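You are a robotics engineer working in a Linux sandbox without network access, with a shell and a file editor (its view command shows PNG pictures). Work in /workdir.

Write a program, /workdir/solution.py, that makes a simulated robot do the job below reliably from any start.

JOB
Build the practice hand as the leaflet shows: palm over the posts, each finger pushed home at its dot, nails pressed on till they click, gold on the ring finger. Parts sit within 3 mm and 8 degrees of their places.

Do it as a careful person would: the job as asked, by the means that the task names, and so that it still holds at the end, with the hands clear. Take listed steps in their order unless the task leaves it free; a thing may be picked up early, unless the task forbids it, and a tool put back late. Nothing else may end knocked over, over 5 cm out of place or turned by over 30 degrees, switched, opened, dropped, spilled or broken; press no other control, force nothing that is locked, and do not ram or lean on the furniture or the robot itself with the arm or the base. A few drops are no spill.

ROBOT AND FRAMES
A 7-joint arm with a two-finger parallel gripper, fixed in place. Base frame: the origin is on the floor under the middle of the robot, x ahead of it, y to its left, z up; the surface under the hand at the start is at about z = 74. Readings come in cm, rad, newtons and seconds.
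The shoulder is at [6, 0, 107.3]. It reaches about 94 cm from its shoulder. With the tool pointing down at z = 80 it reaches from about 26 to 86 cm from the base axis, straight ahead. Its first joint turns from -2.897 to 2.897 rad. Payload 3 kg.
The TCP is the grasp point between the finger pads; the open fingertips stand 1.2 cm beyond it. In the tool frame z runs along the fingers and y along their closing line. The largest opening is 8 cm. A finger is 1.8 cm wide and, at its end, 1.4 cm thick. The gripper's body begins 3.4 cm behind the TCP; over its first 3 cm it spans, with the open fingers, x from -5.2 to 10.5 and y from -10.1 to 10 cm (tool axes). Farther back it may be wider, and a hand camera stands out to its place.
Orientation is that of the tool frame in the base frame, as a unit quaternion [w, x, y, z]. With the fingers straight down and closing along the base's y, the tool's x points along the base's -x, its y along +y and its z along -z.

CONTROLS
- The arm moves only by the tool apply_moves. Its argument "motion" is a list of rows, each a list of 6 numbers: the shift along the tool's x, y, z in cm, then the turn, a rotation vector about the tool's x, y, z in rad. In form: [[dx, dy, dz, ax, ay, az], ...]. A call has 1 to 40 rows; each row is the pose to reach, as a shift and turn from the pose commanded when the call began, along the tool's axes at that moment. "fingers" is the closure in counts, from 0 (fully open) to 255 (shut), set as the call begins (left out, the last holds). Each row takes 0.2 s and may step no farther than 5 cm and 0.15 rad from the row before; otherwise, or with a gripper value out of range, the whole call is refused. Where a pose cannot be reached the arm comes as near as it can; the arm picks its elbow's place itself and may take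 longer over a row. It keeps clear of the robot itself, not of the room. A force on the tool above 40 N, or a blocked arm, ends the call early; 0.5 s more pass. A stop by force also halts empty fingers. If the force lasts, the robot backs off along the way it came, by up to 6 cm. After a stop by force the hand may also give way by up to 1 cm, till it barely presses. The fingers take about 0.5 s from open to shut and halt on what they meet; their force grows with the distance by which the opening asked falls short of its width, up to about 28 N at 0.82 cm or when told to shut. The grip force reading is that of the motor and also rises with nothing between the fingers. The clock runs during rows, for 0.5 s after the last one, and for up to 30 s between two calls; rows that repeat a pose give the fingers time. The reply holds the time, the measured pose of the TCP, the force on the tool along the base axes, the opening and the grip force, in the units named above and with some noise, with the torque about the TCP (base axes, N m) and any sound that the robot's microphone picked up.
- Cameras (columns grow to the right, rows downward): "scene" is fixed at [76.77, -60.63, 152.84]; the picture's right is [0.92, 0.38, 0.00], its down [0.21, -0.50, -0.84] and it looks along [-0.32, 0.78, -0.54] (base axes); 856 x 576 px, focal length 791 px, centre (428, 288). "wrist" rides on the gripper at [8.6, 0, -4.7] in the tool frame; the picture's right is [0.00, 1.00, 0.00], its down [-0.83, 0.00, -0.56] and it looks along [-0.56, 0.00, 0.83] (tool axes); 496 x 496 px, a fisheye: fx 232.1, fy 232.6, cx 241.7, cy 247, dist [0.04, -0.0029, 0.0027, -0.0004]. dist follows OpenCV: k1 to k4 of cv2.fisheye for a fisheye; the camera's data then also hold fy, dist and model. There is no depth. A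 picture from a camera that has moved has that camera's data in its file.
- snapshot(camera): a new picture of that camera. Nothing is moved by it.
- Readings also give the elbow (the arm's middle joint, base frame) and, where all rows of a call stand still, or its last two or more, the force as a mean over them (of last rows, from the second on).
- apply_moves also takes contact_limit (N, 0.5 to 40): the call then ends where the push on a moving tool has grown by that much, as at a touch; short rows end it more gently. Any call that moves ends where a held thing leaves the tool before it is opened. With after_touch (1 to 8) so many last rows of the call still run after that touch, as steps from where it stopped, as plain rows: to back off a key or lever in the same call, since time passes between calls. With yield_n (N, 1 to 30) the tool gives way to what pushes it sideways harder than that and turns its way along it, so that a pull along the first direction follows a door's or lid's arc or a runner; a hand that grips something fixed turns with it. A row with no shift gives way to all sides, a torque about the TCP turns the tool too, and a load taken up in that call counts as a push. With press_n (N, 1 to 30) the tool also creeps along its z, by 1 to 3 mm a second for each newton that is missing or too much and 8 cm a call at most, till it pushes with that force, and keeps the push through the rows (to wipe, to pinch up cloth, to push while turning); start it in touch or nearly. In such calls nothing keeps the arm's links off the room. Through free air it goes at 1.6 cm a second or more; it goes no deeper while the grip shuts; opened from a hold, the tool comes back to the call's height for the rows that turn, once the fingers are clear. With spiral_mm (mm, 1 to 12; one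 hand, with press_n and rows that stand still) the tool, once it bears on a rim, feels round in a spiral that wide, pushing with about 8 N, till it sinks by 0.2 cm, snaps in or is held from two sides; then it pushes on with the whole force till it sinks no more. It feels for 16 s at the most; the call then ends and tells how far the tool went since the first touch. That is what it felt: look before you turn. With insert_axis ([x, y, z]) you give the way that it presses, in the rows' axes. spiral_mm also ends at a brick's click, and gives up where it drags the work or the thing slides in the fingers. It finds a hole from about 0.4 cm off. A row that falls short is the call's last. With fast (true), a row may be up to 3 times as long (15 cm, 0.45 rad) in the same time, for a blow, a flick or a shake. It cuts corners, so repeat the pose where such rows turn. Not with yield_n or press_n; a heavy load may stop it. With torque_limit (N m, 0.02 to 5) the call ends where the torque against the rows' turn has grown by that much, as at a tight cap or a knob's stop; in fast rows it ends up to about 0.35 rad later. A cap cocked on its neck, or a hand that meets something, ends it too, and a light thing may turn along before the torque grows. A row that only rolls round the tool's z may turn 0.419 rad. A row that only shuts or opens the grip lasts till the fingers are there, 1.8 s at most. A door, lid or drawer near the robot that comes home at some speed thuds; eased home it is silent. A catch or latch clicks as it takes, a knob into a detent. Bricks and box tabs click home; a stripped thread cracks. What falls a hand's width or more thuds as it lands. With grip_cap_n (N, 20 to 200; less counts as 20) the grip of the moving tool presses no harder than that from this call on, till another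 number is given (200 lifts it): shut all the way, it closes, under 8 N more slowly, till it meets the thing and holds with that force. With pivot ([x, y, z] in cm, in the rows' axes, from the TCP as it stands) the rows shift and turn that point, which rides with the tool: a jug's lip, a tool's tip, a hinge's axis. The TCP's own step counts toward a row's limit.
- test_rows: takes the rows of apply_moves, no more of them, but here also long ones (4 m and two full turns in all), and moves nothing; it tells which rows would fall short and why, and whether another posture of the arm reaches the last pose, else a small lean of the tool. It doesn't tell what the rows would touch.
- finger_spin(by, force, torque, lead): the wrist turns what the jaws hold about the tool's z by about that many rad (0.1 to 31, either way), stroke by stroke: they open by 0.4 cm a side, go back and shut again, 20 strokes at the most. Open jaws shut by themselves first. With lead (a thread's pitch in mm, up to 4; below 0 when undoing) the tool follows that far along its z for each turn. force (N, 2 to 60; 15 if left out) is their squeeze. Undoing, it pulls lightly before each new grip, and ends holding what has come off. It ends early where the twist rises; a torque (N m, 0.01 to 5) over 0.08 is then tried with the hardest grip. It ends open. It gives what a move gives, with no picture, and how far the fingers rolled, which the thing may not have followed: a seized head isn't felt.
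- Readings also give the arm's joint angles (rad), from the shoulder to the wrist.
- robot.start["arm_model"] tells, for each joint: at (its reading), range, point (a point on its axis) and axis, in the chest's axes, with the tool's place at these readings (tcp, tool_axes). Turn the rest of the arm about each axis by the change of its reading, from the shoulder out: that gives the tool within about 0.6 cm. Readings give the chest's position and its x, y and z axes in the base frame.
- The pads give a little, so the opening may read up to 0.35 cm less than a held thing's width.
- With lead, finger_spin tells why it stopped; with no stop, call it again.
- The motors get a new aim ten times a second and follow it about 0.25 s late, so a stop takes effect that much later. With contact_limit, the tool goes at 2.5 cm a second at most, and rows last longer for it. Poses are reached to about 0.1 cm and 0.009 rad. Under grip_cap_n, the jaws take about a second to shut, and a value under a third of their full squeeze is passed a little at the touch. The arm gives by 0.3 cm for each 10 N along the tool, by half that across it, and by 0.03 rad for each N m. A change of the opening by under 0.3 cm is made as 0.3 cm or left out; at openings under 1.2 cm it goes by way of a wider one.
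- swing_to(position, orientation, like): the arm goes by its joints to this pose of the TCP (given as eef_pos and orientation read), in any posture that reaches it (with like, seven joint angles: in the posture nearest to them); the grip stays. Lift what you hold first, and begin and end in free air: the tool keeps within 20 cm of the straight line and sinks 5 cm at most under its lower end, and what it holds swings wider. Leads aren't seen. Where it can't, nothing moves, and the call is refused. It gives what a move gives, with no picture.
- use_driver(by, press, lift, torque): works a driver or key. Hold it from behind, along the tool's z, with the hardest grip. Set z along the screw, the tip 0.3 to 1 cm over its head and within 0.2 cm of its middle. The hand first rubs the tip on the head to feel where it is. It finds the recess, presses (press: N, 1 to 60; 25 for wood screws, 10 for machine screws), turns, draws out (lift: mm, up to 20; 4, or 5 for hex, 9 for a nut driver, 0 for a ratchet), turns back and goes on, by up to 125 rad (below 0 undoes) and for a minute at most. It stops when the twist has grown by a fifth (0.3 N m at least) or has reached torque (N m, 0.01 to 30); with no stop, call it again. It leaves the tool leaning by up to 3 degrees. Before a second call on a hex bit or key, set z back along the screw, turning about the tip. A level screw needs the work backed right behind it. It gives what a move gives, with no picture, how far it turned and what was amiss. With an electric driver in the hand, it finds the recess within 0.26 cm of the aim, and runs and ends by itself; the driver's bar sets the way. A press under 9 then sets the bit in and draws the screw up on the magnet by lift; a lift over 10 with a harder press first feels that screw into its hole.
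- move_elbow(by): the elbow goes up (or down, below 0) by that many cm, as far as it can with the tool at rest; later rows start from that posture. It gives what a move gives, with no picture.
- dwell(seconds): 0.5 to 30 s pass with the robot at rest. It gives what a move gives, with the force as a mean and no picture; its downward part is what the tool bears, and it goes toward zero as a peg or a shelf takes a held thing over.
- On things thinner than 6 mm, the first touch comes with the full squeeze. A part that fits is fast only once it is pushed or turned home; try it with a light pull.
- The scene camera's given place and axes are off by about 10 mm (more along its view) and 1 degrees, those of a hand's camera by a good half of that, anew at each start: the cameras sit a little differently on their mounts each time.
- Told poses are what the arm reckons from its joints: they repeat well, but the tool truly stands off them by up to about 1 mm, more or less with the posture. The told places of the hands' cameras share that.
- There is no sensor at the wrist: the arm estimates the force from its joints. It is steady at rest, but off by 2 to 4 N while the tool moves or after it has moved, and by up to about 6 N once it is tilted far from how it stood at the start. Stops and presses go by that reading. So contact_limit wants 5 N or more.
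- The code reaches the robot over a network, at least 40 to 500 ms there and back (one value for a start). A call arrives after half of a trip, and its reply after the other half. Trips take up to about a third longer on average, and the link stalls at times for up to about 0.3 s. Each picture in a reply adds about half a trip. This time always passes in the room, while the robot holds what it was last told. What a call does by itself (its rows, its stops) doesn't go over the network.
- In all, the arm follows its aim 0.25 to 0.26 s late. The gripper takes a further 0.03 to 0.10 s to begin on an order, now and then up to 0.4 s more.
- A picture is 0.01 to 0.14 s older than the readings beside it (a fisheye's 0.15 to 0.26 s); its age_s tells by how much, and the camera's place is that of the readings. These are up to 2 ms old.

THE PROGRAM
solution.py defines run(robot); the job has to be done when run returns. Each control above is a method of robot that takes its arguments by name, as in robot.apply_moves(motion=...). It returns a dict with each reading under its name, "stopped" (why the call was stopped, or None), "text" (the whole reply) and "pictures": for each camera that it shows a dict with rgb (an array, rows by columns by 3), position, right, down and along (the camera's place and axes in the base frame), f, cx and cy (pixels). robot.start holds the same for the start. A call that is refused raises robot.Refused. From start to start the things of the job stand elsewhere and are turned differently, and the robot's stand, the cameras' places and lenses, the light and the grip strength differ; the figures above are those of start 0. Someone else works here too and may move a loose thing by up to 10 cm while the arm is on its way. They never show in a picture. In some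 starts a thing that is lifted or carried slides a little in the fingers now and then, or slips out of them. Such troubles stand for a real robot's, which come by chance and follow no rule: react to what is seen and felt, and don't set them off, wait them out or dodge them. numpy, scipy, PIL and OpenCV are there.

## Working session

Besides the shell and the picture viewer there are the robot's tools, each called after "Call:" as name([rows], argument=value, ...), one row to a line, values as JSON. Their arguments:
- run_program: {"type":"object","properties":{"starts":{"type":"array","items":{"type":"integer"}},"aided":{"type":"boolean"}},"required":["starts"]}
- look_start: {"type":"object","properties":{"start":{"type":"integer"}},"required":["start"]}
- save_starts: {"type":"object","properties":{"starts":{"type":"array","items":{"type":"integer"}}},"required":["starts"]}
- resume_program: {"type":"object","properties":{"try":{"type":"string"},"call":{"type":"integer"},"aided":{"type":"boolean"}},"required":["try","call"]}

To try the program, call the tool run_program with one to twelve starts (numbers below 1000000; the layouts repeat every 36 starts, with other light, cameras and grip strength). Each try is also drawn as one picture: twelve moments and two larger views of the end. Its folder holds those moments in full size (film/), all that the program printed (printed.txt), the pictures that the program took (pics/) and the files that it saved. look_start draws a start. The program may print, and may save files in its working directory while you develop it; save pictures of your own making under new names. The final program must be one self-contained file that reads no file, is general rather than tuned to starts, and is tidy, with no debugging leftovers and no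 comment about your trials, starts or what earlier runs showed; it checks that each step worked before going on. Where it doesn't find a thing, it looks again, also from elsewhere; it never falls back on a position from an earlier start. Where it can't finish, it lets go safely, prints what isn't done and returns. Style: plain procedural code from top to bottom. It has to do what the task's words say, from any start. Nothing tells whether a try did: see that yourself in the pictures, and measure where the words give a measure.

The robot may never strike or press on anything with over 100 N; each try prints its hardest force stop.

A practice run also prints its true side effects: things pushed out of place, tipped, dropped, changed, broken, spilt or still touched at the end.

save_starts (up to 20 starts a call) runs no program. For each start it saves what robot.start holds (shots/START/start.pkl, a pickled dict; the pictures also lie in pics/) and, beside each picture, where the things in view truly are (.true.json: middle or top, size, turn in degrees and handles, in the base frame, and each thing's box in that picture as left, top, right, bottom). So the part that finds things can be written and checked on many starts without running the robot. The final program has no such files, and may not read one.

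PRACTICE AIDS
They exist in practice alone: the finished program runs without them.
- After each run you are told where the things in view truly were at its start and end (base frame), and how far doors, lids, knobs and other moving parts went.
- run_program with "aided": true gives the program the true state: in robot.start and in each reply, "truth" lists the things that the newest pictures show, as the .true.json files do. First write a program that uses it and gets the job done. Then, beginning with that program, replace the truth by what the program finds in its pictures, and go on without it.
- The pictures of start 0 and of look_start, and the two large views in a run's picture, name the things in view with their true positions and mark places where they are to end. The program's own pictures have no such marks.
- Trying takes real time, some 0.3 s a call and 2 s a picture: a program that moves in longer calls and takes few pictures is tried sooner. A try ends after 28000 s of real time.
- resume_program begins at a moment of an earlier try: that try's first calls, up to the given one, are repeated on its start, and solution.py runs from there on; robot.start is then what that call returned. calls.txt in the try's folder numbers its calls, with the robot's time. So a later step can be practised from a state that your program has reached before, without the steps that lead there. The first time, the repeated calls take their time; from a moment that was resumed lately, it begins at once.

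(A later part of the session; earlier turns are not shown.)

```bash
cd /workdir && cat src/p3_vision.py
```

```text
# ---------------------------------------------------------------- cameras

def told_pose(picture):
    left, _, right = np.linalg.svd(np.c_[picture['right'], picture['down'], picture['along']])
    pose = frame(*picture['position'])
    pose[:3, :3] = left @ right
    return pose


def make_view(picture, tool, gains):
    """A picture, smoothed and white-balanced, with its lens and the pose of the tool."""
    image = cv2.GaussianBlur(np.asarray(picture['rgb'], np.float32), (0, 0), 0.6) * np.float32(gains)
    lens = {key: picture[key] for key in ('f', 'fy', 'cx', 'cy', 'dist')}
    return dict(image=image, lens=lens, tool=tool)


def look(bot):
    picture = bot['robot'].snapshot(camera='wrist')['pictures']['wrist']
    view = make_view(picture, told_pose(picture) @ inv(bot['told_mount']), bot['gains'])
    view['opening'] = bot['reply']['width']
    return view


def camera_of(bot, view):
    return view['tool'] @ bot['mount']


def project(lens, points):
    """Pixels of points that are given in the camera's frame."""
    x, y, z = points[..., 0], points[..., 1], points[..., 2]
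    radius = np.hypot(x, y) + 1e-9
    angle = np.arctan2(radius, z)
    scale = angle * np.polyval(np.r_[lens['dist'][::-1], 1.0], np.minimum(angle, 1.5) ** 2) / radius
    return np.stack([lens['cx'] + lens['f'] * scale * x, lens['cy'] + lens['fy'] * scale * y], -1)


def in_sight(bot, view, points):
    """Which points (in the camera's frame) are in the picture and not behind the gripper."""
    pixels = project(view['lens'], points)
    rows, columns = view['image'].shape[:2]
    seen = (pixels[..., 0] > 3) & (pixels[..., 0] < columns - 4) & (pixels[..., 1] > 3) & (pixels[..., 1] < rows - 4)
    seen &= points[..., 2] > np.cos(1.04) * norm(points, axis=-1)
    eye = bot['mount'][:3, 3]
    ray = points @ bot['mount'][:3, :3].T
    forward = np.maximum(-ray[..., 0], 1e-6)
    beyond = forward > eye[0] - 1.0
    height = eye[2] + ray[..., 2] * (eye[0] - 1.0) / forward
    side = np.abs(eye[1] + ray[..., 1] * np.minimum((eye[0] + 1.0) / forward, 1.0))
    jaw = beyond & (height < FINGERTIP + 0.3) & (side > view['opening'] / 2 - 0.15)
    body = beyond & (ray[..., 2] < 0.3 * forward)
    return seen & ~jaw & ~body


def sample(image, pixels, method=cv2.INTER_LINEAR):
    return cv2.remap(image, pixels.astype(np.float32), None, method)


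def top_view(bot, view, plane, half, cell, allowed=None):
    """The picture laid on a square of a frame's xy plane, and which of its cells are seen and allowed."""
    steps = cell * np.arange(-round(half / cell), round(half / cell) + 1)
    x, y = np.meshgrid(steps, steps)
    cells = apply(plane, np.stack([x, y, 0 * x], -1))
    points = apply(inv(camera_of(bot, view)), cells)
    seen = in_sight(bot, view, points)
    if allowed:
        seen[seen] = allowed(cells[seen])
    return sample(view['image'], project(view['lens'], points)), seen


# ---------------------------------------------------------------- colours

def chroma(colours):
    """Log red/green and log green/blue, which shade leaves alone."""
    logs = np.log(np.maximum(colours, 0) + 12)
    return logs[..., 0] - logs[..., 1], logs[..., 1] - logs[..., 2]


def ramp(values, low, high):
    return np.clip((values - low) / (high - low), 0, 1)


def contrast(colours, kind):
    """A measure that is higher inside a patch of this kind than around it."""
    if kind in FINGERS:
        hue = np.radians(FINGERS[kind]['hue'])
        red, yellow = chroma(colours)
        return float(np.cos(hue)) * red + float(np.sin(hue)) * yellow
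    if kind == 'brass':
        red, yellow = chroma(colours)
        return 0.3 * red + yellow
    weights = {'hole': (-0.4, -0.4, -0.2), 'white': (0.2, 0.3, 0.5), 'red': (1.0, -1.2, 0.0),
               'gold': (0.3, 0.9, -1.5), 'skin': (1.0, 0.2, -1.0)}[kind]
    return colours @ np.float32(weights) / 100


def spot(values, radius):
    """The mean over a disc less the mean over a ring around it; the radius is in cells."""
    size = int(np.ceil(1.7 * radius))
    distance = np.hypot(*np.mgrid[-size:size + 1, -size:size + 1]) / radius
    disc, ring = distance < 0.9, (distance > 1.1) & (distance <= 1.7)
    return cv2.filter2D(values, -1, np.float32(disc / disc.sum() - ring / ring.sum()))


def closed(values, radius):
    """Fills the dips that a disc of this radius, in cells, does not fit into."""
    return cv2.morphologyEx(values, cv2.MORPH_CLOSE, cv2.getStructuringElement(cv2.MORPH_ELLIPSE, (2 * round(radius) + 1,) * 2))


def likeness(colours, kind, cell):
    """How much each cell of a top view looks like this kind of thing, from 0 to 1."""
    red, yellow = chroma(colours)
    light = colours.mean(-1)
    if kind in FINGERS:
        red, yellow = spot(red, 0.32 / cell), spot(yellow, 0.32 / cell)
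        off = wrap(np.arctan2(yellow, red) - np.radians(FINGERS[kind]['hue']))
        return ramp(np.hypot(red, yellow), 0.06, 0.3) * ramp(np.abs(off), 0.55, 0.3)
    if kind == 'hole':
        filled = closed(colours, 0.4 / cell)
        depth = np.log((filled.mean(-1) + 12) / (light + 12))
        return cv2.dilate(ramp(depth, 0.2, 0.5) * likeness(filled, 'skin', cell), np.ones((3, 3)))
    if kind == 'skin':
        warmth = np.minimum(red, yellow) / (1 - 0.45 * ramp(light, 120, 200))
        skin = ramp(warmth, 0.05, 0.12) * ramp(np.maximum(red, yellow), 0.7, 0.55) * ramp(light, 30, 55)
        glare = closed(skin, 0.7 / cell) * ramp(light, 160, 200)
        return np.maximum(skin, glare)
    if kind == 'white':
        return ramp(light, 60, 130) * ramp(red, 0.2, 0.12)
    if kind == 'stand':
        return ramp(red - yellow, 0.06, 0.2) * ramp(light, 130, 90) * ramp(red, 0.55, 0.4)
    if kind == 'brass':
        return ramp(yellow, 0.05, 0.45) * ramp(red, 0.0, 0.15)
    if kind == 'red':
        return ramp(red, 0.55, 0.9) * ramp(yellow, 0.35, 0.15)
    return ramp(yellow - red, 0.15, 0.35) * ramp(yellow, 0.25, 0.5) * ramp(red, 0.5, 0.35) * ramp(red, -0.02, 0.06) * ramp(light, 35, 55)


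# ---------------------------------------------------------------- finding things roughly

def spread(kind, weight, points):
    """Probes for one kind of colour; a negative weight asks for its absence."""
    return [(kind, x, y, weight / len(points)) for x, y in points]


def lattice(xs, ys):
    return [(x, y) for x in xs for y in ys]


def best_of(results):
    """The result with the highest score, which is its second item."""
    return max(results, key=lambda result: result[1])


def find(bot, view, model, guess, within, turn=np.pi, cell=0.1, allowed=None):
    """Looks for a level thing within a distance and an angle of a guess. Gives its pose and a score up to 1.

    The model's groups of probes must all agree. Only cells that suit its very first probe are tried.
    """
    first, x0, y0, _ = model['probes'][0][0]
    anchor = frame(x0, y0, model['centre'][2])
    plane = levelled(guess) @ anchor
    extent = max(np.hypot(x - x0, y - y0) for group in model['probes'] for _, x, y, _ in group)
    margin, size = int(extent / cell) + 2, int(round(within / cell))
    colours, seen = top_view(bot, view, plane, (size + margin) * cell, cell, allowed)
    maps = {kind: cv2.GaussianBlur(np.float32(likeness(colours, kind, cell) * seen), (0, 0), 1.0)
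            for kind in {probe[0] for group in model['probes'] for probe in group}}
    rows, columns = np.nonzero(maps[first][margin:-margin, margin:-margin] > 0.15)
    rows, columns = rows[:, None], columns[:, None]
    yaws = np.linspace(-turn, turn, 2 * int(turn * extent / (2.5 * cell)) + 3)
    cos, sin = np.cos(yaws), np.sin(yaws)
    scores = np.ones((len(rows), len(yaws)), np.float32)
    for group in model['probes']:
        total = sum(np.float32(weight) * maps[kind][rows + margin + np.rint(((x - x0) * sin + (y - y0) * cos) / cell).astype(int),
                                                    columns + margin + np.rint(((x - x0) * cos - (y - y0) * sin) / cell).astype(int)]
                    for kind, x, y, weight in group)
        scores *= np.maximum(total, 0) / sum(max(probe[3], 0) for probe in group)
    xs, ys, yaws = np.broadcast_arrays((columns - size) * cell, (rows - size) * cell, yaws)
    good = scores > 0.1
    if not good.any():
        return guess, 0.0
    xs, ys, yaws, scores = xs[good], ys[good], yaws[good], scores[good]
    best = np.argmax(scores)
    turns = wrap(yaws - yaws[best])
    weights = ramp(scores / scores[best], 0.9, 1) * (np.hypot(xs - xs[best], ys - ys[best]) < 6 * cell) * (np.abs(turns) < 0.4)
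    x, y, more = (np.average(values, weights=weights) for values in (xs, ys, turns))
    return plane @ frame(x, y, 0, yaws[best] + more) @ inv(anchor), float(scores[best])


# ---------------------------------------------------------------- measuring things by their outlines

def outline(points, spacing):
    """Evenly spaced points on the outline of a convex cloud, seen from the origin, and steps along it."""
    ahead = points.mean(0) / norm(points.mean(0))
    across = np.cross([0.0, 1.0, 0.0], ahead)
    flat = np.c_[points @ across, points @ np.cross(ahead, across)] / (norm(across) * points @ ahead)[:, None]
    first = cv2.convexHull(np.float32(100 * flat), returnPoints=False)[:, 0]
    second = np.roll(first, -1)
    lengths = np.r_[0, np.cumsum(norm(flat[second] - flat[first], axis=1))]
    count = max(12, int(lengths[-1] / spacing))
    places = (np.arange(count) + 0.5) * lengths[-1] / count
    side = np.searchsorted(lengths, places) - 1
    steps = points[second[side]] - points[first[side]]
    return points[first[side]] + steps * ((places - lengths[side]) / np.diff(lengths)[side])[:, None], steps


def trace(bot, view, pose, patch, reach):
    """Searches the picture across the outline of a patch for its edge, up to reach pixels either way."""
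    to_camera = inv(camera_of(bot, view)) @ pose
    cloud = apply(to_camera, patch['points'])
    if cloud[:, 2].min() < 1.0:
        return None
    points, steps = outline(cloud, 1.6 / view['lens']['f'])
    pixels = project(view['lens'], points)
    tangents = project(view['lens'], points + 0.01 * steps) - pixels
    normals = np.c_[tangents[:, 1], -tangents[:, 0]] / (norm(tangents, axis=1, keepdims=True) + 1e-12)
    normals *= np.sign(np.sum(normals * (pixels - pixels.mean(0))))
    own = apply(inv(to_camera), points)
    usable = in_sight(bot, view, points)
    if patch.get('whole') and usable.mean() < 0.9:
        return None
    if 'keep' in patch:
        usable &= patch['keep'](own, inv(to_camera)[:3, 3])
    if usable.sum() < 6:
        return None
    own, pixels, normals = own[usable], pixels[usable], normals[usable]
    offsets = np.arange(-reach - 1.5, reach + 1.6, 0.25)
    colours = sample(view['image'], pixels[:, None] + normals[:, None] * offsets[:, None], cv2.INTER_CUBIC)
    fall = -4 * gaussian_filter1d(contrast(colours, patch['kind']), 2.5, axis=1, order=1, mode='nearest')
    peak = np.argmax(fall[:, 5:-5], axis=1) + 5
    before, top, after = (fall[np.arange(len(peak)), peak + shift] for shift in (-1, 0, 1))
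    offset = offsets[peak] + 0.25 * np.clip(0.5 * (before - after) / np.minimum(before - 2 * top + after, -1e-9), -1, 1)
    sharp = (top >= before) & (top >= after) & (top > max(0.3 * np.percentile(top, 75), 0.015))
    return dict(view=view, patch=patch, points=own[sharp], normals=normals[sharp], sought=len(own),
                edges=(pixels + normals * offset[:, None])[sharp])


def misfit(edge, to_camera):
    """How far the model's outline lies outside the traced edge, in pixels."""
    gaps = np.sum((project(edge['view']['lens'], apply(to_camera, edge['points'])) - edge['edges']) * edge['normals'], 1)
    return gaps - gaps.mean() if edge['patch'].get('whole') and len(gaps) else gaps


def solve(residuals, play, softness):
    """Robust Gauss-Newton from zero; play holds each parameter's likely size, 0 for a fixed one."""
    play = np.asarray(play, float)
    free = np.flatnonzero(play)
    values = np.zeros(len(play))
    for _ in range(5):
        errors = residuals(values)
        slopes = np.stack([(residuals(values + 1e-4 * np.eye(len(play))[k]) - errors) / 1e-4 for k in free], 1)
        weighted = slopes.T / (1 + (errors / softness) ** 2)
        stiffness = 1 / play[free] ** 2
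        values[free] -= np.linalg.solve(weighted @ slopes + np.diag(stiffness), weighted @ errors + stiffness * values[free])
    return values


def measure(bot, views, model, pose, play, reaches=(4, 2.5, 1.5)):
    """Fits a model's outlines to the views. Gives the pose, the share of outline found, and the edges."""
    centre = frame(*model['centre'])
    for reach in reaches:
        edges = [trace(bot, view, pose, patch, reach) for view in views for patch in model['patches']]
        edges = [edge for edge in edges if edge]
        if sum(len(edge['points']) for edge in edges) < 12:
            return pose, 0.0, []
        cameras = [inv(camera_of(bot, edge['view'])) for edge in edges]

        def residuals(values):
            moved = pose @ centre @ twist(values) @ inv(centre)
            return np.concatenate([misfit(edge, camera @ moved) for edge, camera in zip(edges, cameras)])

        pose = pose @ centre @ twist(solve(residuals, play, max(0.5, reach / 3))) @ inv(centre)
    found = sum(np.sum(np.abs(misfit(edge, camera @ pose)) < 1.0) for edge, camera in zip(edges, cameras))
    return pose, found / sum(edge['sought'] for edge in edges), edges


LYING = (1, 1, 0, 0, 0, 0.2)                 # the play of a thing on a known surface
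LEVEL = (1, 1, 0.5, 0, 0, 0.2)               # ... of a level thing at any height
LOOSE = (1, 1, 0.5, 0.2, 0.2, 0.2)
SLIDING = (1, 0, 0.5, 0, 0.2, 0)             # ... of a thing between the pads


# ---------------------------------------------------------------- what the things look like

def circle(x, y, z, radius):
    angles = np.linspace(0, 2 * np.pi, 24, endpoint=False)
    return np.c_[x + radius * np.cos(angles), y + radius * np.sin(angles), z + 0 * angles]


def dot_patch(name, x, y, z):
    dome = [circle(x, y, z + 0.1 * np.sin(angle), 0.32 * np.cos(angle)) for angle in (0, 0.5, 0.9, 1.3)]
    return dict(kind=name, points=np.concatenate(dome), whole=True)


def cuff_edges(points, eye):
    """The edges of the cuff's top that stand against the background, short of its corners."""
    half = np.array(CUFF[:2]) / 2
    near_edge = np.abs(points[:, :2]) > half - 0.25
    side_hidden = np.sign(points[:, :2]) * eye[:2] < half
    return np.any(near_edge & side_hidden & (np.abs(points[:, :2]) > half - 1e-3), axis=1) & ~np.all(near_edge, axis=1)


def palm_model():
    dots = [dot_patch(name, *finger['knuckle']) for name, finger in FINGERS.items()]
    top = np.array([(x * CUFF[0] / 2, y * CUFF[1] / 2, CUFF[2]) for x, y in lattice((-1, 1), (-1, 1))])
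    probes = [spread('skin', 1, [(-6.6, 0), (-5.6, -3.6)] + lattice((-8.2, -5), (-2, 0, 2)))
              + spread('white', 1, lattice((-2, 0, 2), (-1.6, 1.6)))
              + spread('skin', -1, lattice((-2, 0, 2), (-1.6, 1.6)) + [(-12.3, 0), (-8.8, -5.4), (-6, 5), (-3, -5.5)]),
              [('skin', -6.6, 0, 1.0)] + [(name, *finger['knuckle'][:2], 1.0) for name, finger in FINGERS.items()]]
    return dict(centre=(-5, 0, 2.1), probes=probes, patches=dots + [dict(kind='white', points=top, keep=cuff_edges)])


def held_palm_model():
    """The palm as it hangs in the jaws, where the holes in its cuff show dark."""
    holes = [dict(kind='hole', points=circle(x, 0, CUFF[2], 0.44), whole=True) for x in (-POST_PITCH / 2, POST_PITCH / 2)]
    return dict(centre=(-1.2, 0, 1.8), patches=palm_model()['patches'] + holes)


def finger_model(name):
    length = FINGERS[name]['length']
    along = np.linspace(-1.7, 1.7 - length, 4)
    probes = [[(name, -DOT_INSET, 0, 1.0)], [('hole', HOLE_INSET - length, 0, 1.0), ('skin', -length / 2, 0, 0.4)],
              spread('skin', 1, lattice(along, (-0.25, 0.25)) + [(0.4 - length, 0)])
              + spread('skin', -0.5, lattice(along, (-1.7, 1.7)) + [(-length - 1.2, 0)])]
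    hole = dict(kind='hole', points=circle(HOLE_INSET - length, 0, HOLE_HEIGHT, 0.19), whole=True)
    return dict(centre=(-length / 2, 0, 1.4), probes=probes, patches=[dot_patch(name, -DOT_INSET, 0, DOT_HEIGHT), hole])


def rolled_finger_model(name):
    """A finger on its side or its back, of which only the shape shows."""
    length = FINGERS[name]['length']
    along = np.linspace(-0.7, 0.7 - length, 6)
    probes = (spread('skin', 1, [(-length / 2, 0)] + lattice(along, (-0.35, 0.35)))
              + spread('skin', -0.7, lattice(along, (-1.4, 1.4))) + spread('skin', -0.3, [(0.7, 0), (-0.7 - length, 0)]))
    return dict(centre=(-length / 2, 0, 0.8), probes=[probes])


def nail_model(colour):
    arch = np.linspace(0, np.pi, 11)
    shell = [np.c_[x + 0 * arch, half * np.cos(arch), 0.02 + (top - 0.02) * np.sin(arch)] for x, half, top in NAIL_SECTIONS]
    rim = [[(x, 0.9 * half, -0.06), (x, -0.9 * half, -0.06)] for x, half, _ in NAIL_SECTIONS]
    inside = [(x, side * (half - 0.15)) for x, half, _ in NAIL_SECTIONS[2:9] for side in (-1, 1)] + [(0.55, 0), (-1.75, 0)]
    outside = [(x, side * (half + 0.25)) for x, half, _ in NAIL_SECTIONS[1:10] for side in (-1, 1)] + [(1.05, 0), (-2.25, 0)]
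    return dict(centre=(-0.6, 0, 0.2), probes=[spread(colour, 1, [(-0.6, 0)] + inside) + spread(colour, -1, outside)],
                patches=[dict(kind=colour, points=np.concatenate(shell + rim))])


def rolled_nail_model(colour):
    """A nail on its edge, of which only a sliver shows."""
    around = lattice((-1.3, -0.6, 0.1), (-0.9, 0.9)) + [(-2.2, 0), (1.0, 0)]
    probes = [spread(colour, 1, lattice(xs, [0])) for xs in ((-0.6, -0.85, -0.35), (-1.2, -1.45), (0.0, 0.25))]
    return dict(centre=(-0.6, 0, 0.2), probes=[probes[0] + spread(colour, -1, around)] + probes[1:])


def posts_model():
    """The two posts, in the frame that the palm will have on them."""
    places = (-POST_PITCH / 2, POST_PITCH / 2)
    patches = [dict(kind='brass', points=np.concatenate([circle(x, 0, 0.15, 0.36), circle(x, 0, POST_HEIGHT - 0.45, 0.36),
                                                         circle(x, 0, POST_HEIGHT - 0.1, 0.25)])) for x in places]
    probes = [spread('brass', 1, [(x + shift, 0) for shift in (0, -0.5, 0.5)]) + spread('brass', -0.5, [(x, -1.0), (x, 1.0)])
              for x in places]
    return dict(centre=(0, 0, POST_HEIGHT / 2), probes=probes, patches=patches)


def stand_model():
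    x, y = STAND_SIZE[0] / 2, STAND_SIZE[1] / 2
    spots = np.linspace(-0.8, 0.8, 5)

    def rim(out):
        return lattice((-x - out, x + out), y * spots) + lattice(x * spots, (-y - out, y + out))

    probes = [spread('stand', 0.5, [(-6.0, -9.0)] + rim(-5)) + spread('stand', 1, rim(-0.8)) + spread('stand', -1, rim(1.2))]
    return dict(centre=(0, 0, 0), probes=probes)


def model_of(name):
    if name == 'palm':
        return palm_model()
    return finger_model(name) if name in FINGERS else nail_model(name.split()[0])


def rolled_model_of(name):
    return rolled_finger_model(name) if name in FINGERS else rolled_nail_model(name.split()[0])


def seat_of(name):
    """Where a finger belongs, in the palm's frame."""
    finger = FINGERS[name]
    return frame(*finger['knuckle'][:2], 0, np.radians(finger['angle'])) @ frame(-KNUCKLE_INSET)


def bed_of(name):
    """Where a nail belongs, in its finger's frame."""
    return frame(HOLE_INSET - FINGERS[name]['length'], 0, HOLE_HEIGHT)
```

```bash
cd /workdir && cat src/p4_setup.py
```

```text
# ---------------------------------------------------------------- looking around

def viewpoint(bot, point, heading, distance, slant=0.1, roll=0.0):
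    """A tool pose whose camera sees a point from a distance and a slant, or as nearly so as the arm can."""
    sight = frame(yaw=heading) @ twist([0, 0, 0, roll, 0, 0])
    eye = np.asarray(point) - distance * apply(sight, [np.sin(slant), 0, -np.cos(slant)])
    towards = np.array([np.cos(bearing(bot, point)), np.sin(bearing(bot, point)), 0.0])
    for pull, more_pitch in sorted(lattice(range(-15, 40), range(0, 41, 5)), key=lambda way: abs(way[0]) + way[1] / 6):
        pose = tool_at((0, 0, 0), heading, np.radians(more_pitch) + min(slant - 0.35, 0), roll)
        pose[:3, 3] = eye - pull * towards - pose[:3, :3] @ bot['told_mount'][:3, 3]
        pose = raised(pose, max(0.0, TABLE + 5.5 - apply(pose, GRIPPER)[:, 2].min()))
        seen = apply(inv(pose @ bot['told_mount']), point)
        if seen[2] > np.cos(0.62) * norm(seen) and usable(bot, pose) and spare_reach(bot, pose) > 1.5:
            return pose
    raise Trouble('there is no place to look from')


def look_at(bot, point, distance, slant=0.1, roll=0.0, heading=None):
    heading = bearing(bot, point) if heading is None else heading
    travel(bot, viewpoint(bot, point, heading, distance, slant, roll), fingers=255 if bot['holding'] else 0)
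    return look(bot)


def beyond_stand(bot, points):
    """How far points lie outside the stand's edge."""
    return np.max(np.abs(apply(inv(bot['stand']), points)[..., :2]) - np.array(STAND_SIZE[:2]) / 2, axis=-1)


def on_stand(bot, points, margin=0.0):
    return beyond_stand(bot, points) < margin


def place_of_palm(bot):
    return bot['stand'] @ frame(*POSTS_ON_STAND)


def in_holder(bot, nail):
    return abs(nail[2, 3] - TABLE - BOARD - HOLDER_HEIGHT) < 0.4 and not on_stand(bot, nail[:3, 3])


def surface_under(bot, point):
    return TABLE + (STAND_SIZE[2] if on_stand(bot, point) else BOARD)


def resting_at(bot, name, point):
    """A guess for a part that lies loose at a point."""
    height = TABLE + BOARD + HOLDER_HEIGHT - 0.3 if name in NAILS else surface_under(bot, point)
    return frame(point[0], point[1], height)


def unclaimed(bot, view, parts):
    """Tells which points in a view show neither the leaflet, nor ground that is out of reach, nor one of these parts."""
    eye = camera_of(bot, view)[:3, 3]

    def allowed(points):
        free = clear_of_leaflet(bot, points) > -0.5
        rays = (points - eye) / (points - eye)[:, 2:]
        for name, pose in parts.items():
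            x, y, _ = apply(inv(pose), eye + rays * (apply(pose, model_of(name)['centre'])[2] - eye[2])).T
            if name in NAILS:
                free &= np.hypot((x + 0.6) / 1.8, y / 1.15) > 1
            elif name in FINGERS:
                free &= np.hypot(x - np.clip(x, 0.5 - FINGERS[name]['length'], -0.5), y) > 1.1
            else:
                free &= np.hypot(x + 6.5, y + 0.3) > 4.8
        return free & (norm(points[:, :2] - bot['shoulder'][:2], axis=1) < 100)

    return allowed


def look_alikes(bot, name):
    """The known parts that could be mistaken for this one; the palm has dots like a finger's."""
    kin = NAILS if name in NAILS else ['palm']
    return {other: pose for other, pose in bot['parts'].items() if other != name and other in kin}


def find_part(bot, view, name, guess, within, turn=np.pi):
    return find(bot, view, model_of(name), guess, within, turn, allowed=unclaimed(bot, view, look_alikes(bot, name)))


def find_rolled(bot, view, name, guess, within):
    """Looks for a finger that lies on its side or back, or for a nail on its edge, leaving out the parts that look alike."""
    parts = look_alikes(bot, name)
    for other in FINGERS if name in FINGERS else ():
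        pose, score = find_part(bot, view, other, guess, within + 9)
        if other != name and (score > 0.5 or other in bot['parts']):
            parts[other] = pose if score > 0.5 else bot['parts'][other]
    return find(bot, view, rolled_model_of(name), guess, within, cell=0.15 if name in FINGERS else 0.1,
                allowed=unclaimed(bot, view, parts))


def search(bot, names, near=None):
    """Looks over the table, beginning near a point, until it has a rough pose for each of these parts."""
    places = [(0, -28), (0, 32), (-4, 0), (2, 18), (-18, -20), (-18, 24), (-22, 0), (-6, -46), (-8, 48), (14, -34), (14, 42)]
    spots = [apply(bot['stand'], (x, y, 0)) for x, y in places]
    scores = dict.fromkeys(names, 0.3)
    for name in names:
        bot['parts'].pop(name, None)
    for spot in spots if near is None else [near] + spots:
        wanted = [name for name in names if scores[name] < 0.55]
        if not wanted:
            break
        view = look_at(bot, spot, 22)
        for name in wanted:
            guess = resting_at(bot, name, spot) @ frame(*-np.array(model_of(name)['centre']) * (1, 1, 0))
            pose, score = find_part(bot, view, name, guess, 17)
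            if score < 0.4 and names == [name] != ['palm']:
                pose, score = best_of([(pose, score), find_rolled(bot, view, name, guess, 17)])
            print('   search', name, round(score, 2), pp(pose))  #D
            if score > scores[name]:
                scores[name], bot['parts'][name] = score, pose


def crossing(bot, views, model, poses):
    """The pose at the height where two views agree about the middle of a thing."""
    points = [apply(pose, model['centre']) for pose in poses]
    rays = [point - camera_of(bot, view)[:3, 3] for point, view in zip(points, views)]
    slopes = [ray / ray[2] for ray in rays]
    spreading = slopes[0] - slopes[1]
    rise = np.clip((points[1] - points[0]) @ spreading / (spreading @ spreading + 1e-3), -2.5, 2.5)
    turn = wrap(yaw_of(poses[1]) - yaw_of(poses[0]))
    yaw = yaw_of(poses[0]) + 0.5 * (turn if abs(turn) < np.pi / 2 else wrap(turn + np.pi))
    return frame(*0.5 * (points[0] + points[1] + rise * (slopes[0] + slopes[1])), yaw) @ inv(frame(*model['centre']))


def end_for_end(pose, model):
    return pose @ frame(2 * model['centre'][0], yaw=np.pi)


def grounded(pose, height):
    """A pose that is put at a height over the table, a board or the stand, if it is about there."""
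    levels = TABLE + height + np.array([0.0, BOARD, STAND_SIZE[2]])
    level = levels[np.argmin(np.abs(levels - pose[2, 3]))]
    return at_height(pose, level) if abs(level - pose[2, 3]) < 0.4 else pose


def leaning(pose, point, roll, pitch):
    """A pose that is rolled and pitched about a point of its own."""
    return pose @ twist([*point, roll, 0, 0]) @ twist([0, 0, 0, 0, pitch, 0]) @ inv(frame(*point))


def fit_part(bot, views, name, guess):
    """The pose, at any slope, of a part that shows its marks or its outline near a guess in both views, or None."""
    model = model_of(name)
    guesses = [guess, end_for_end(guess, model)] if name in FINGERS else [guess]
    if name not in NAILS:
        guesses += [raised(pose, DOT_HEIGHT) for pose in guesses]
    clearest, _ = best_of(find_part(bot, view, name, pose, 3) for view, pose in lattice(views, guesses))
    poses, scores = zip(*(find_part(bot, view, name, clearest, 2, 0.5) for view in views))
    print('   inspect', name, np.round(scores, 2), pp(poses[0]))  #D
    if min(scores) < 0.15 or sum(scores) < 0.7:
        return None
    guess = crossing(bot, views, model, poses)
    if name in FINGERS:
        fits = [measure(bot, views, model, guess, (1, 1, 0.5, 0, 0.2, 0.2), (5, 3, 2, 1.5))]
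    elif name in NAILS:
        fits = [measure(bot, views, model, pose, LOOSE, (5, 3, 2, 1.5)) for pose in (guess, end_for_end(guess, model))]
    else:
        fits = [measure(bot, views, model, leaning(guess, FINGERS['middle']['knuckle'], roll, pitch), LOOSE, (16, 12, 8, 5, 3, 2, 1.5))
                for roll, pitch in lattice((0, -0.35, 0.35), (0, -0.3, 0.3))]
    pose, share, _ = best_of(fits)
    print('   loose fit', round(share, 2), pp(pose))  #D
    return pose if share > (0.65 if name in NAILS else 0.55) else None


def fit_rolled(bot, views, name, guess):
    """The level pose of a part that lies rolled over near a guess in both views, or None."""
    model = rolled_model_of(name)
    poses, scores = zip(*(find_rolled(bot, view, name, guess, 3) for view in views))
    pose, centre = crossing(bot, views, model, poses), frame(*model['centre'])
    print('   rolled', name, np.round(scores, 2), pp(pose))  #D
    if min(scores) < 0.25 or sum(scores) < 0.9 or not TABLE - 0.6 < pose[2, 3] < TABLE + 4.5:
        return None
    if name in NAILS:
        guesses = [leaning(level, model['centre'], roll, 0)
                   for level, roll in lattice((pose, end_for_end(pose, model)), (-1.6, -1.0, 1.0, 1.6))]
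        fitted, share, _ = best_of(measure(bot, views, model_of(name), guess, LOOSE, (8, 5, 3, 2, 1.5)) for guess in guesses)
        print('   rolled fit', round(share, 2), pp(fitted))  #D
        return lying_level(fitted, centre) if share > 0.5 else pose
    backwards = abs(wrap(yaw_of(pose) - yaw_of(bot['stand']))) > np.pi / 2
    ground = TABLE + (STAND_SIZE[2] if on_stand(bot, (pose @ centre)[:3, 3]) else BOARD / 2)
    return at_height(end_for_end(pose, model) if backwards else pose, max(ground, pose[2, 3] - 0.5))


def pin_shows(bot, views, name, pose):
    """Whether a nail lies on its back, where its pale pin makes a round gap in its colour in both views."""
    gaps = [-spot(np.float32(likeness(top_view(bot, view, levelled(pose) @ frame(z=0.5), 0.8, 0.05)[0], name.split()[0], 0.05)), 4)
            for view in views]
    print('   pin shows', np.minimum(*gaps)[11:-11, 11:-11].max().round(2))  #D
    return np.minimum(*gaps)[11:-11, 11:-11].max() > 0.4


def refit(bot, views, model, pose, droop=0.0, roll=0.0):
    """Fits a part anew at a given slope and roll. Gives its pose, and how closely its outline agrees."""
    guess = leaning(lying_level(pose, frame(*model['centre'])), model['centre'], roll, -droop)
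    pose, _, edges = measure(bot, views, model, guess, LEVEL, (3, 2, 1.5))
    closeness = sum(np.exp(-4 * misfit(edge, inv(camera_of(bot, edge['view'])) @ pose) ** 2).sum() for edge in edges)
    print('      refit', round(roll, 2), round(closeness / (1 + sum(edge['sought'] for edge in edges)), 2), pp(pose))  #D
    return pose, closeness / (1 + sum(edge['sought'] for edge in edges))


def rest_of_nail(bot, views, name, pose):
    """Tells apart the ways in which a loose nail can rest, by the shape of its outline, and gives its pose."""
    model = model_of(name)
    model['patches'][0]['whole'] = True
    views = views + [look_at(bot, apply(pose, model['centre']), 14, 0.85)]
    fits = [refit(bot, views, model, pose, NAIL_DROOP - roll ** 2 / 4, roll) for roll in NAIL_ROLLS]
    return grounded(best_of(fits)[0], PIN_LENGTH)


def inspect(bot, name):
    """Measures a part from two sides, and notes if it lies the wrong way up. Tells whether it is about where it was."""
    guess, centre = bot['parts'][name], frame(*model_of(name)['centre'])
    views = [look_at(bot, (guess @ centre)[:3, 3], 17 if name == 'palm' else 13, 0.2, roll) for roll in (-0.3, 0.3)]
    pose = fit_part(bot, views, name, guess)
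    upset = name != 'palm' if pose is None else name in NAILS and pin_shows(bot, views, name, pose)
    if pose is None and upset:
        pose = fit_rolled(bot, views, name, guess)
    if pose is None or not unclaimed(bot, views[0], look_alikes(bot, name))((pose @ centre)[None, :3, 3])[0]:
        return False
    if upset:
        pose = lying_level(pose, centre)
    elif name in NAILS and not in_holder(bot, pose) and abs(pose[2, 0] - NAIL_DROOP) < 0.2:
        pose = rest_of_nail(bot, views, name, pose)
    elif tilt_of(pose) < (0.04 if name == 'palm' else 0.12 if name in FINGERS else 0.2):
        pose, _ = refit(bot, views, model_of(name), pose)
    print('   inspected', name, 'UPSET' if upset else '', pp(pose), versus(name, pose))  #D
    bot['parts'][name], bot['views'][name], bot['upset'][name] = pose, views, upset
    return True


def locate(bot, name):
    """Measures a part where it was last known to be, and searches for it if it is not there."""
    near = None
    for _ in range(3):
        if name in bot['parts']:
            if inspect(bot, name):
                return bot['parts'][name]
            near = apply(bot['parts'][name], model_of(name)['centre'])
        search(bot, [name], near)
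    raise Lost('the %s is not to be found' % name)


# ---------------------------------------------------------------- getting ready

def connect(robot):
    """The program's state: the last readings, the arm's measures, the camera's mount and the parts' poses."""
    start, arm = robot.start, robot.start['arm_model']
    shoulder, elbow, wrist = (np.array(arm['point'][k]) for k in (1, 3, 5))
    axis = np.array(arm['tool_axes'][2])
    hand = np.array(arm['tcp']) - wrist
    bot = dict(robot=robot, gains=np.ones(3), clicks=0, parts={}, views={}, upset={}, blocked=[],
               clicks_before=Counter(), attempts=Counter(), holding=None, holders=[],
               shoulder=shoulder + start['chest position'], arm_length=norm(elbow - shoulder) + norm(wrist - elbow),
               hand_length=abs(hand @ axis), wrist_offset=norm(np.cross(hand, axis)))
    take_readings(bot, start)
    bot['told_mount'] = inv(bot['tool']) @ told_pose(start['pictures']['wrist'])
    bot['mount'], bot['aim'] = bot['told_mount'], bot['tool']
    return bot


def white_balance(bot, view, plane):
    """Makes the table top grey in this view and in all later ones; it is the commonest colour around."""
    colours, seen = top_view(bot, view, plane, 40, 0.5)
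    light = colours[seen].mean(1)
    typical = np.median(colours[seen][light > 0.7 * np.percentile(light, 70)], axis=0)
    view['image'] *= typical.mean() / typical
    bot['gains'] = bot['gains'] * typical.mean() / typical


def find_stand(bot):
    """Looks for the stand from high up: where the room's camera is aimed, then farther and farther to both sides."""
    def glance(direction):
        ahead = frame(*bot['shoulder'][:2], 0, direction)
        go(bot, raised(bot['aim'], max(0.0, TABLE + 33 - bot['aim'][2, 3])),
           ahead @ tool_at((42, 0, TABLE + 33), 0), fingers=0)
        view, guess = look(bot), ahead @ frame(58, 0, TABLE + STAND_SIZE[2])
        white_balance(bot, view, guess)
        pose, score = find(bot, view, stand_model(), guess, 45, np.pi / 4, 0.5)
        print('stand', round(score, 2), pp(pose), versus('stand', pose))  #D
        return pose, score

    eye, along = told_pose(bot['robot'].start['pictures']['scene'])[:3, [3, 2]].T
    first = bearing(bot, eye + along * (TABLE - eye[2]) / along[2])
    for turn in (0, -0.5, 0.5, -1.1, 1.1):
        rough, score = glance(np.clip(first + turn, -1.9, 1.9))
        if score > 0.4:
            pose, score = glance(bearing(bot, rough[:3, 3]))
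            if score > 0.55 and norm(pose[:3, 3] - rough[:3, 3]) < 4:
                bot['stand'] = pose
                bot.setdefault('leaflet', at_height(pose, TABLE) @ frame(LEAFLET_FOOT))
                return
    raise Trouble('the stand is not to be found')


def calibrate(bot):
    """Finds how the camera really sits on the hand, from views of the palm from many sides."""
    search(bot, ['palm'])
    if 'palm' not in bot['parts']:
        raise Trouble('the palm is not to be found')
    model, palm = palm_model(), bot['parts']['palm']
    middle = apply(palm, model['centre'])
    traced = []
    for turn, distance, slant, roll in [(0, 16, 10, 20), (0, 16, 10, -20), (0, 16, -8, 0), (0, 15, 40, 0),
                                        (-60, 16, 20, 0), (0, 22, 30, 0), (60, 16, 20, 0), (120, 17, 20, 0)]:
        view = look_at(bot, middle, distance, np.radians(slant), np.radians(roll), bearing(bot, middle) + np.radians(turn))
        pose, score = best_of(find(bot, view, model, raised(palm, height), 3.5, 0.15) for height in range(-3, 4))
        pose, share, edges = measure(bot, [view], model, pose, LOOSE, (6, 4, 2.5, 1.5))
        print('calib', turn, round(score, 2), round(share, 2), pp(pose))  #D
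        if score > 0.4 and share > 0.55:
            traced.append(edges)
    if len(traced) < 5:
        raise Trouble('the palm was not seen well enough to calibrate the camera')

    def misfits(values):
        mount, pose = bot['told_mount'] @ twist(values[:6]), palm @ twist(values[6:])
        return [np.concatenate([misfit(edge, inv(edge['view']['tool'] @ mount) @ pose) for edge in edges]) for edges in traced]

    play = [0.5, 0.5, 1.0] + [0.012] * 3 + [2, 2, 1, 0.1, 0.1, 0.2]
    values = solve(lambda values: np.concatenate(misfits(values)), play, 20.0)
    values += solve(lambda more: np.concatenate(misfits(values + more)), play, 1.0)
    print('mount', values[:6].round(4), 'rms', np.round([np.median(np.abs(gaps)) for gaps in misfits(values)], 2))  #D
    if max(np.median(np.abs(gaps)) for gaps in misfits(values)) > 0.8:
        raise Trouble('the views of the palm do not agree')
    bot['mount'], bot['parts']['palm'] = bot['told_mount'] @ twist(values[:6]), palm @ twist(values[6:])
```

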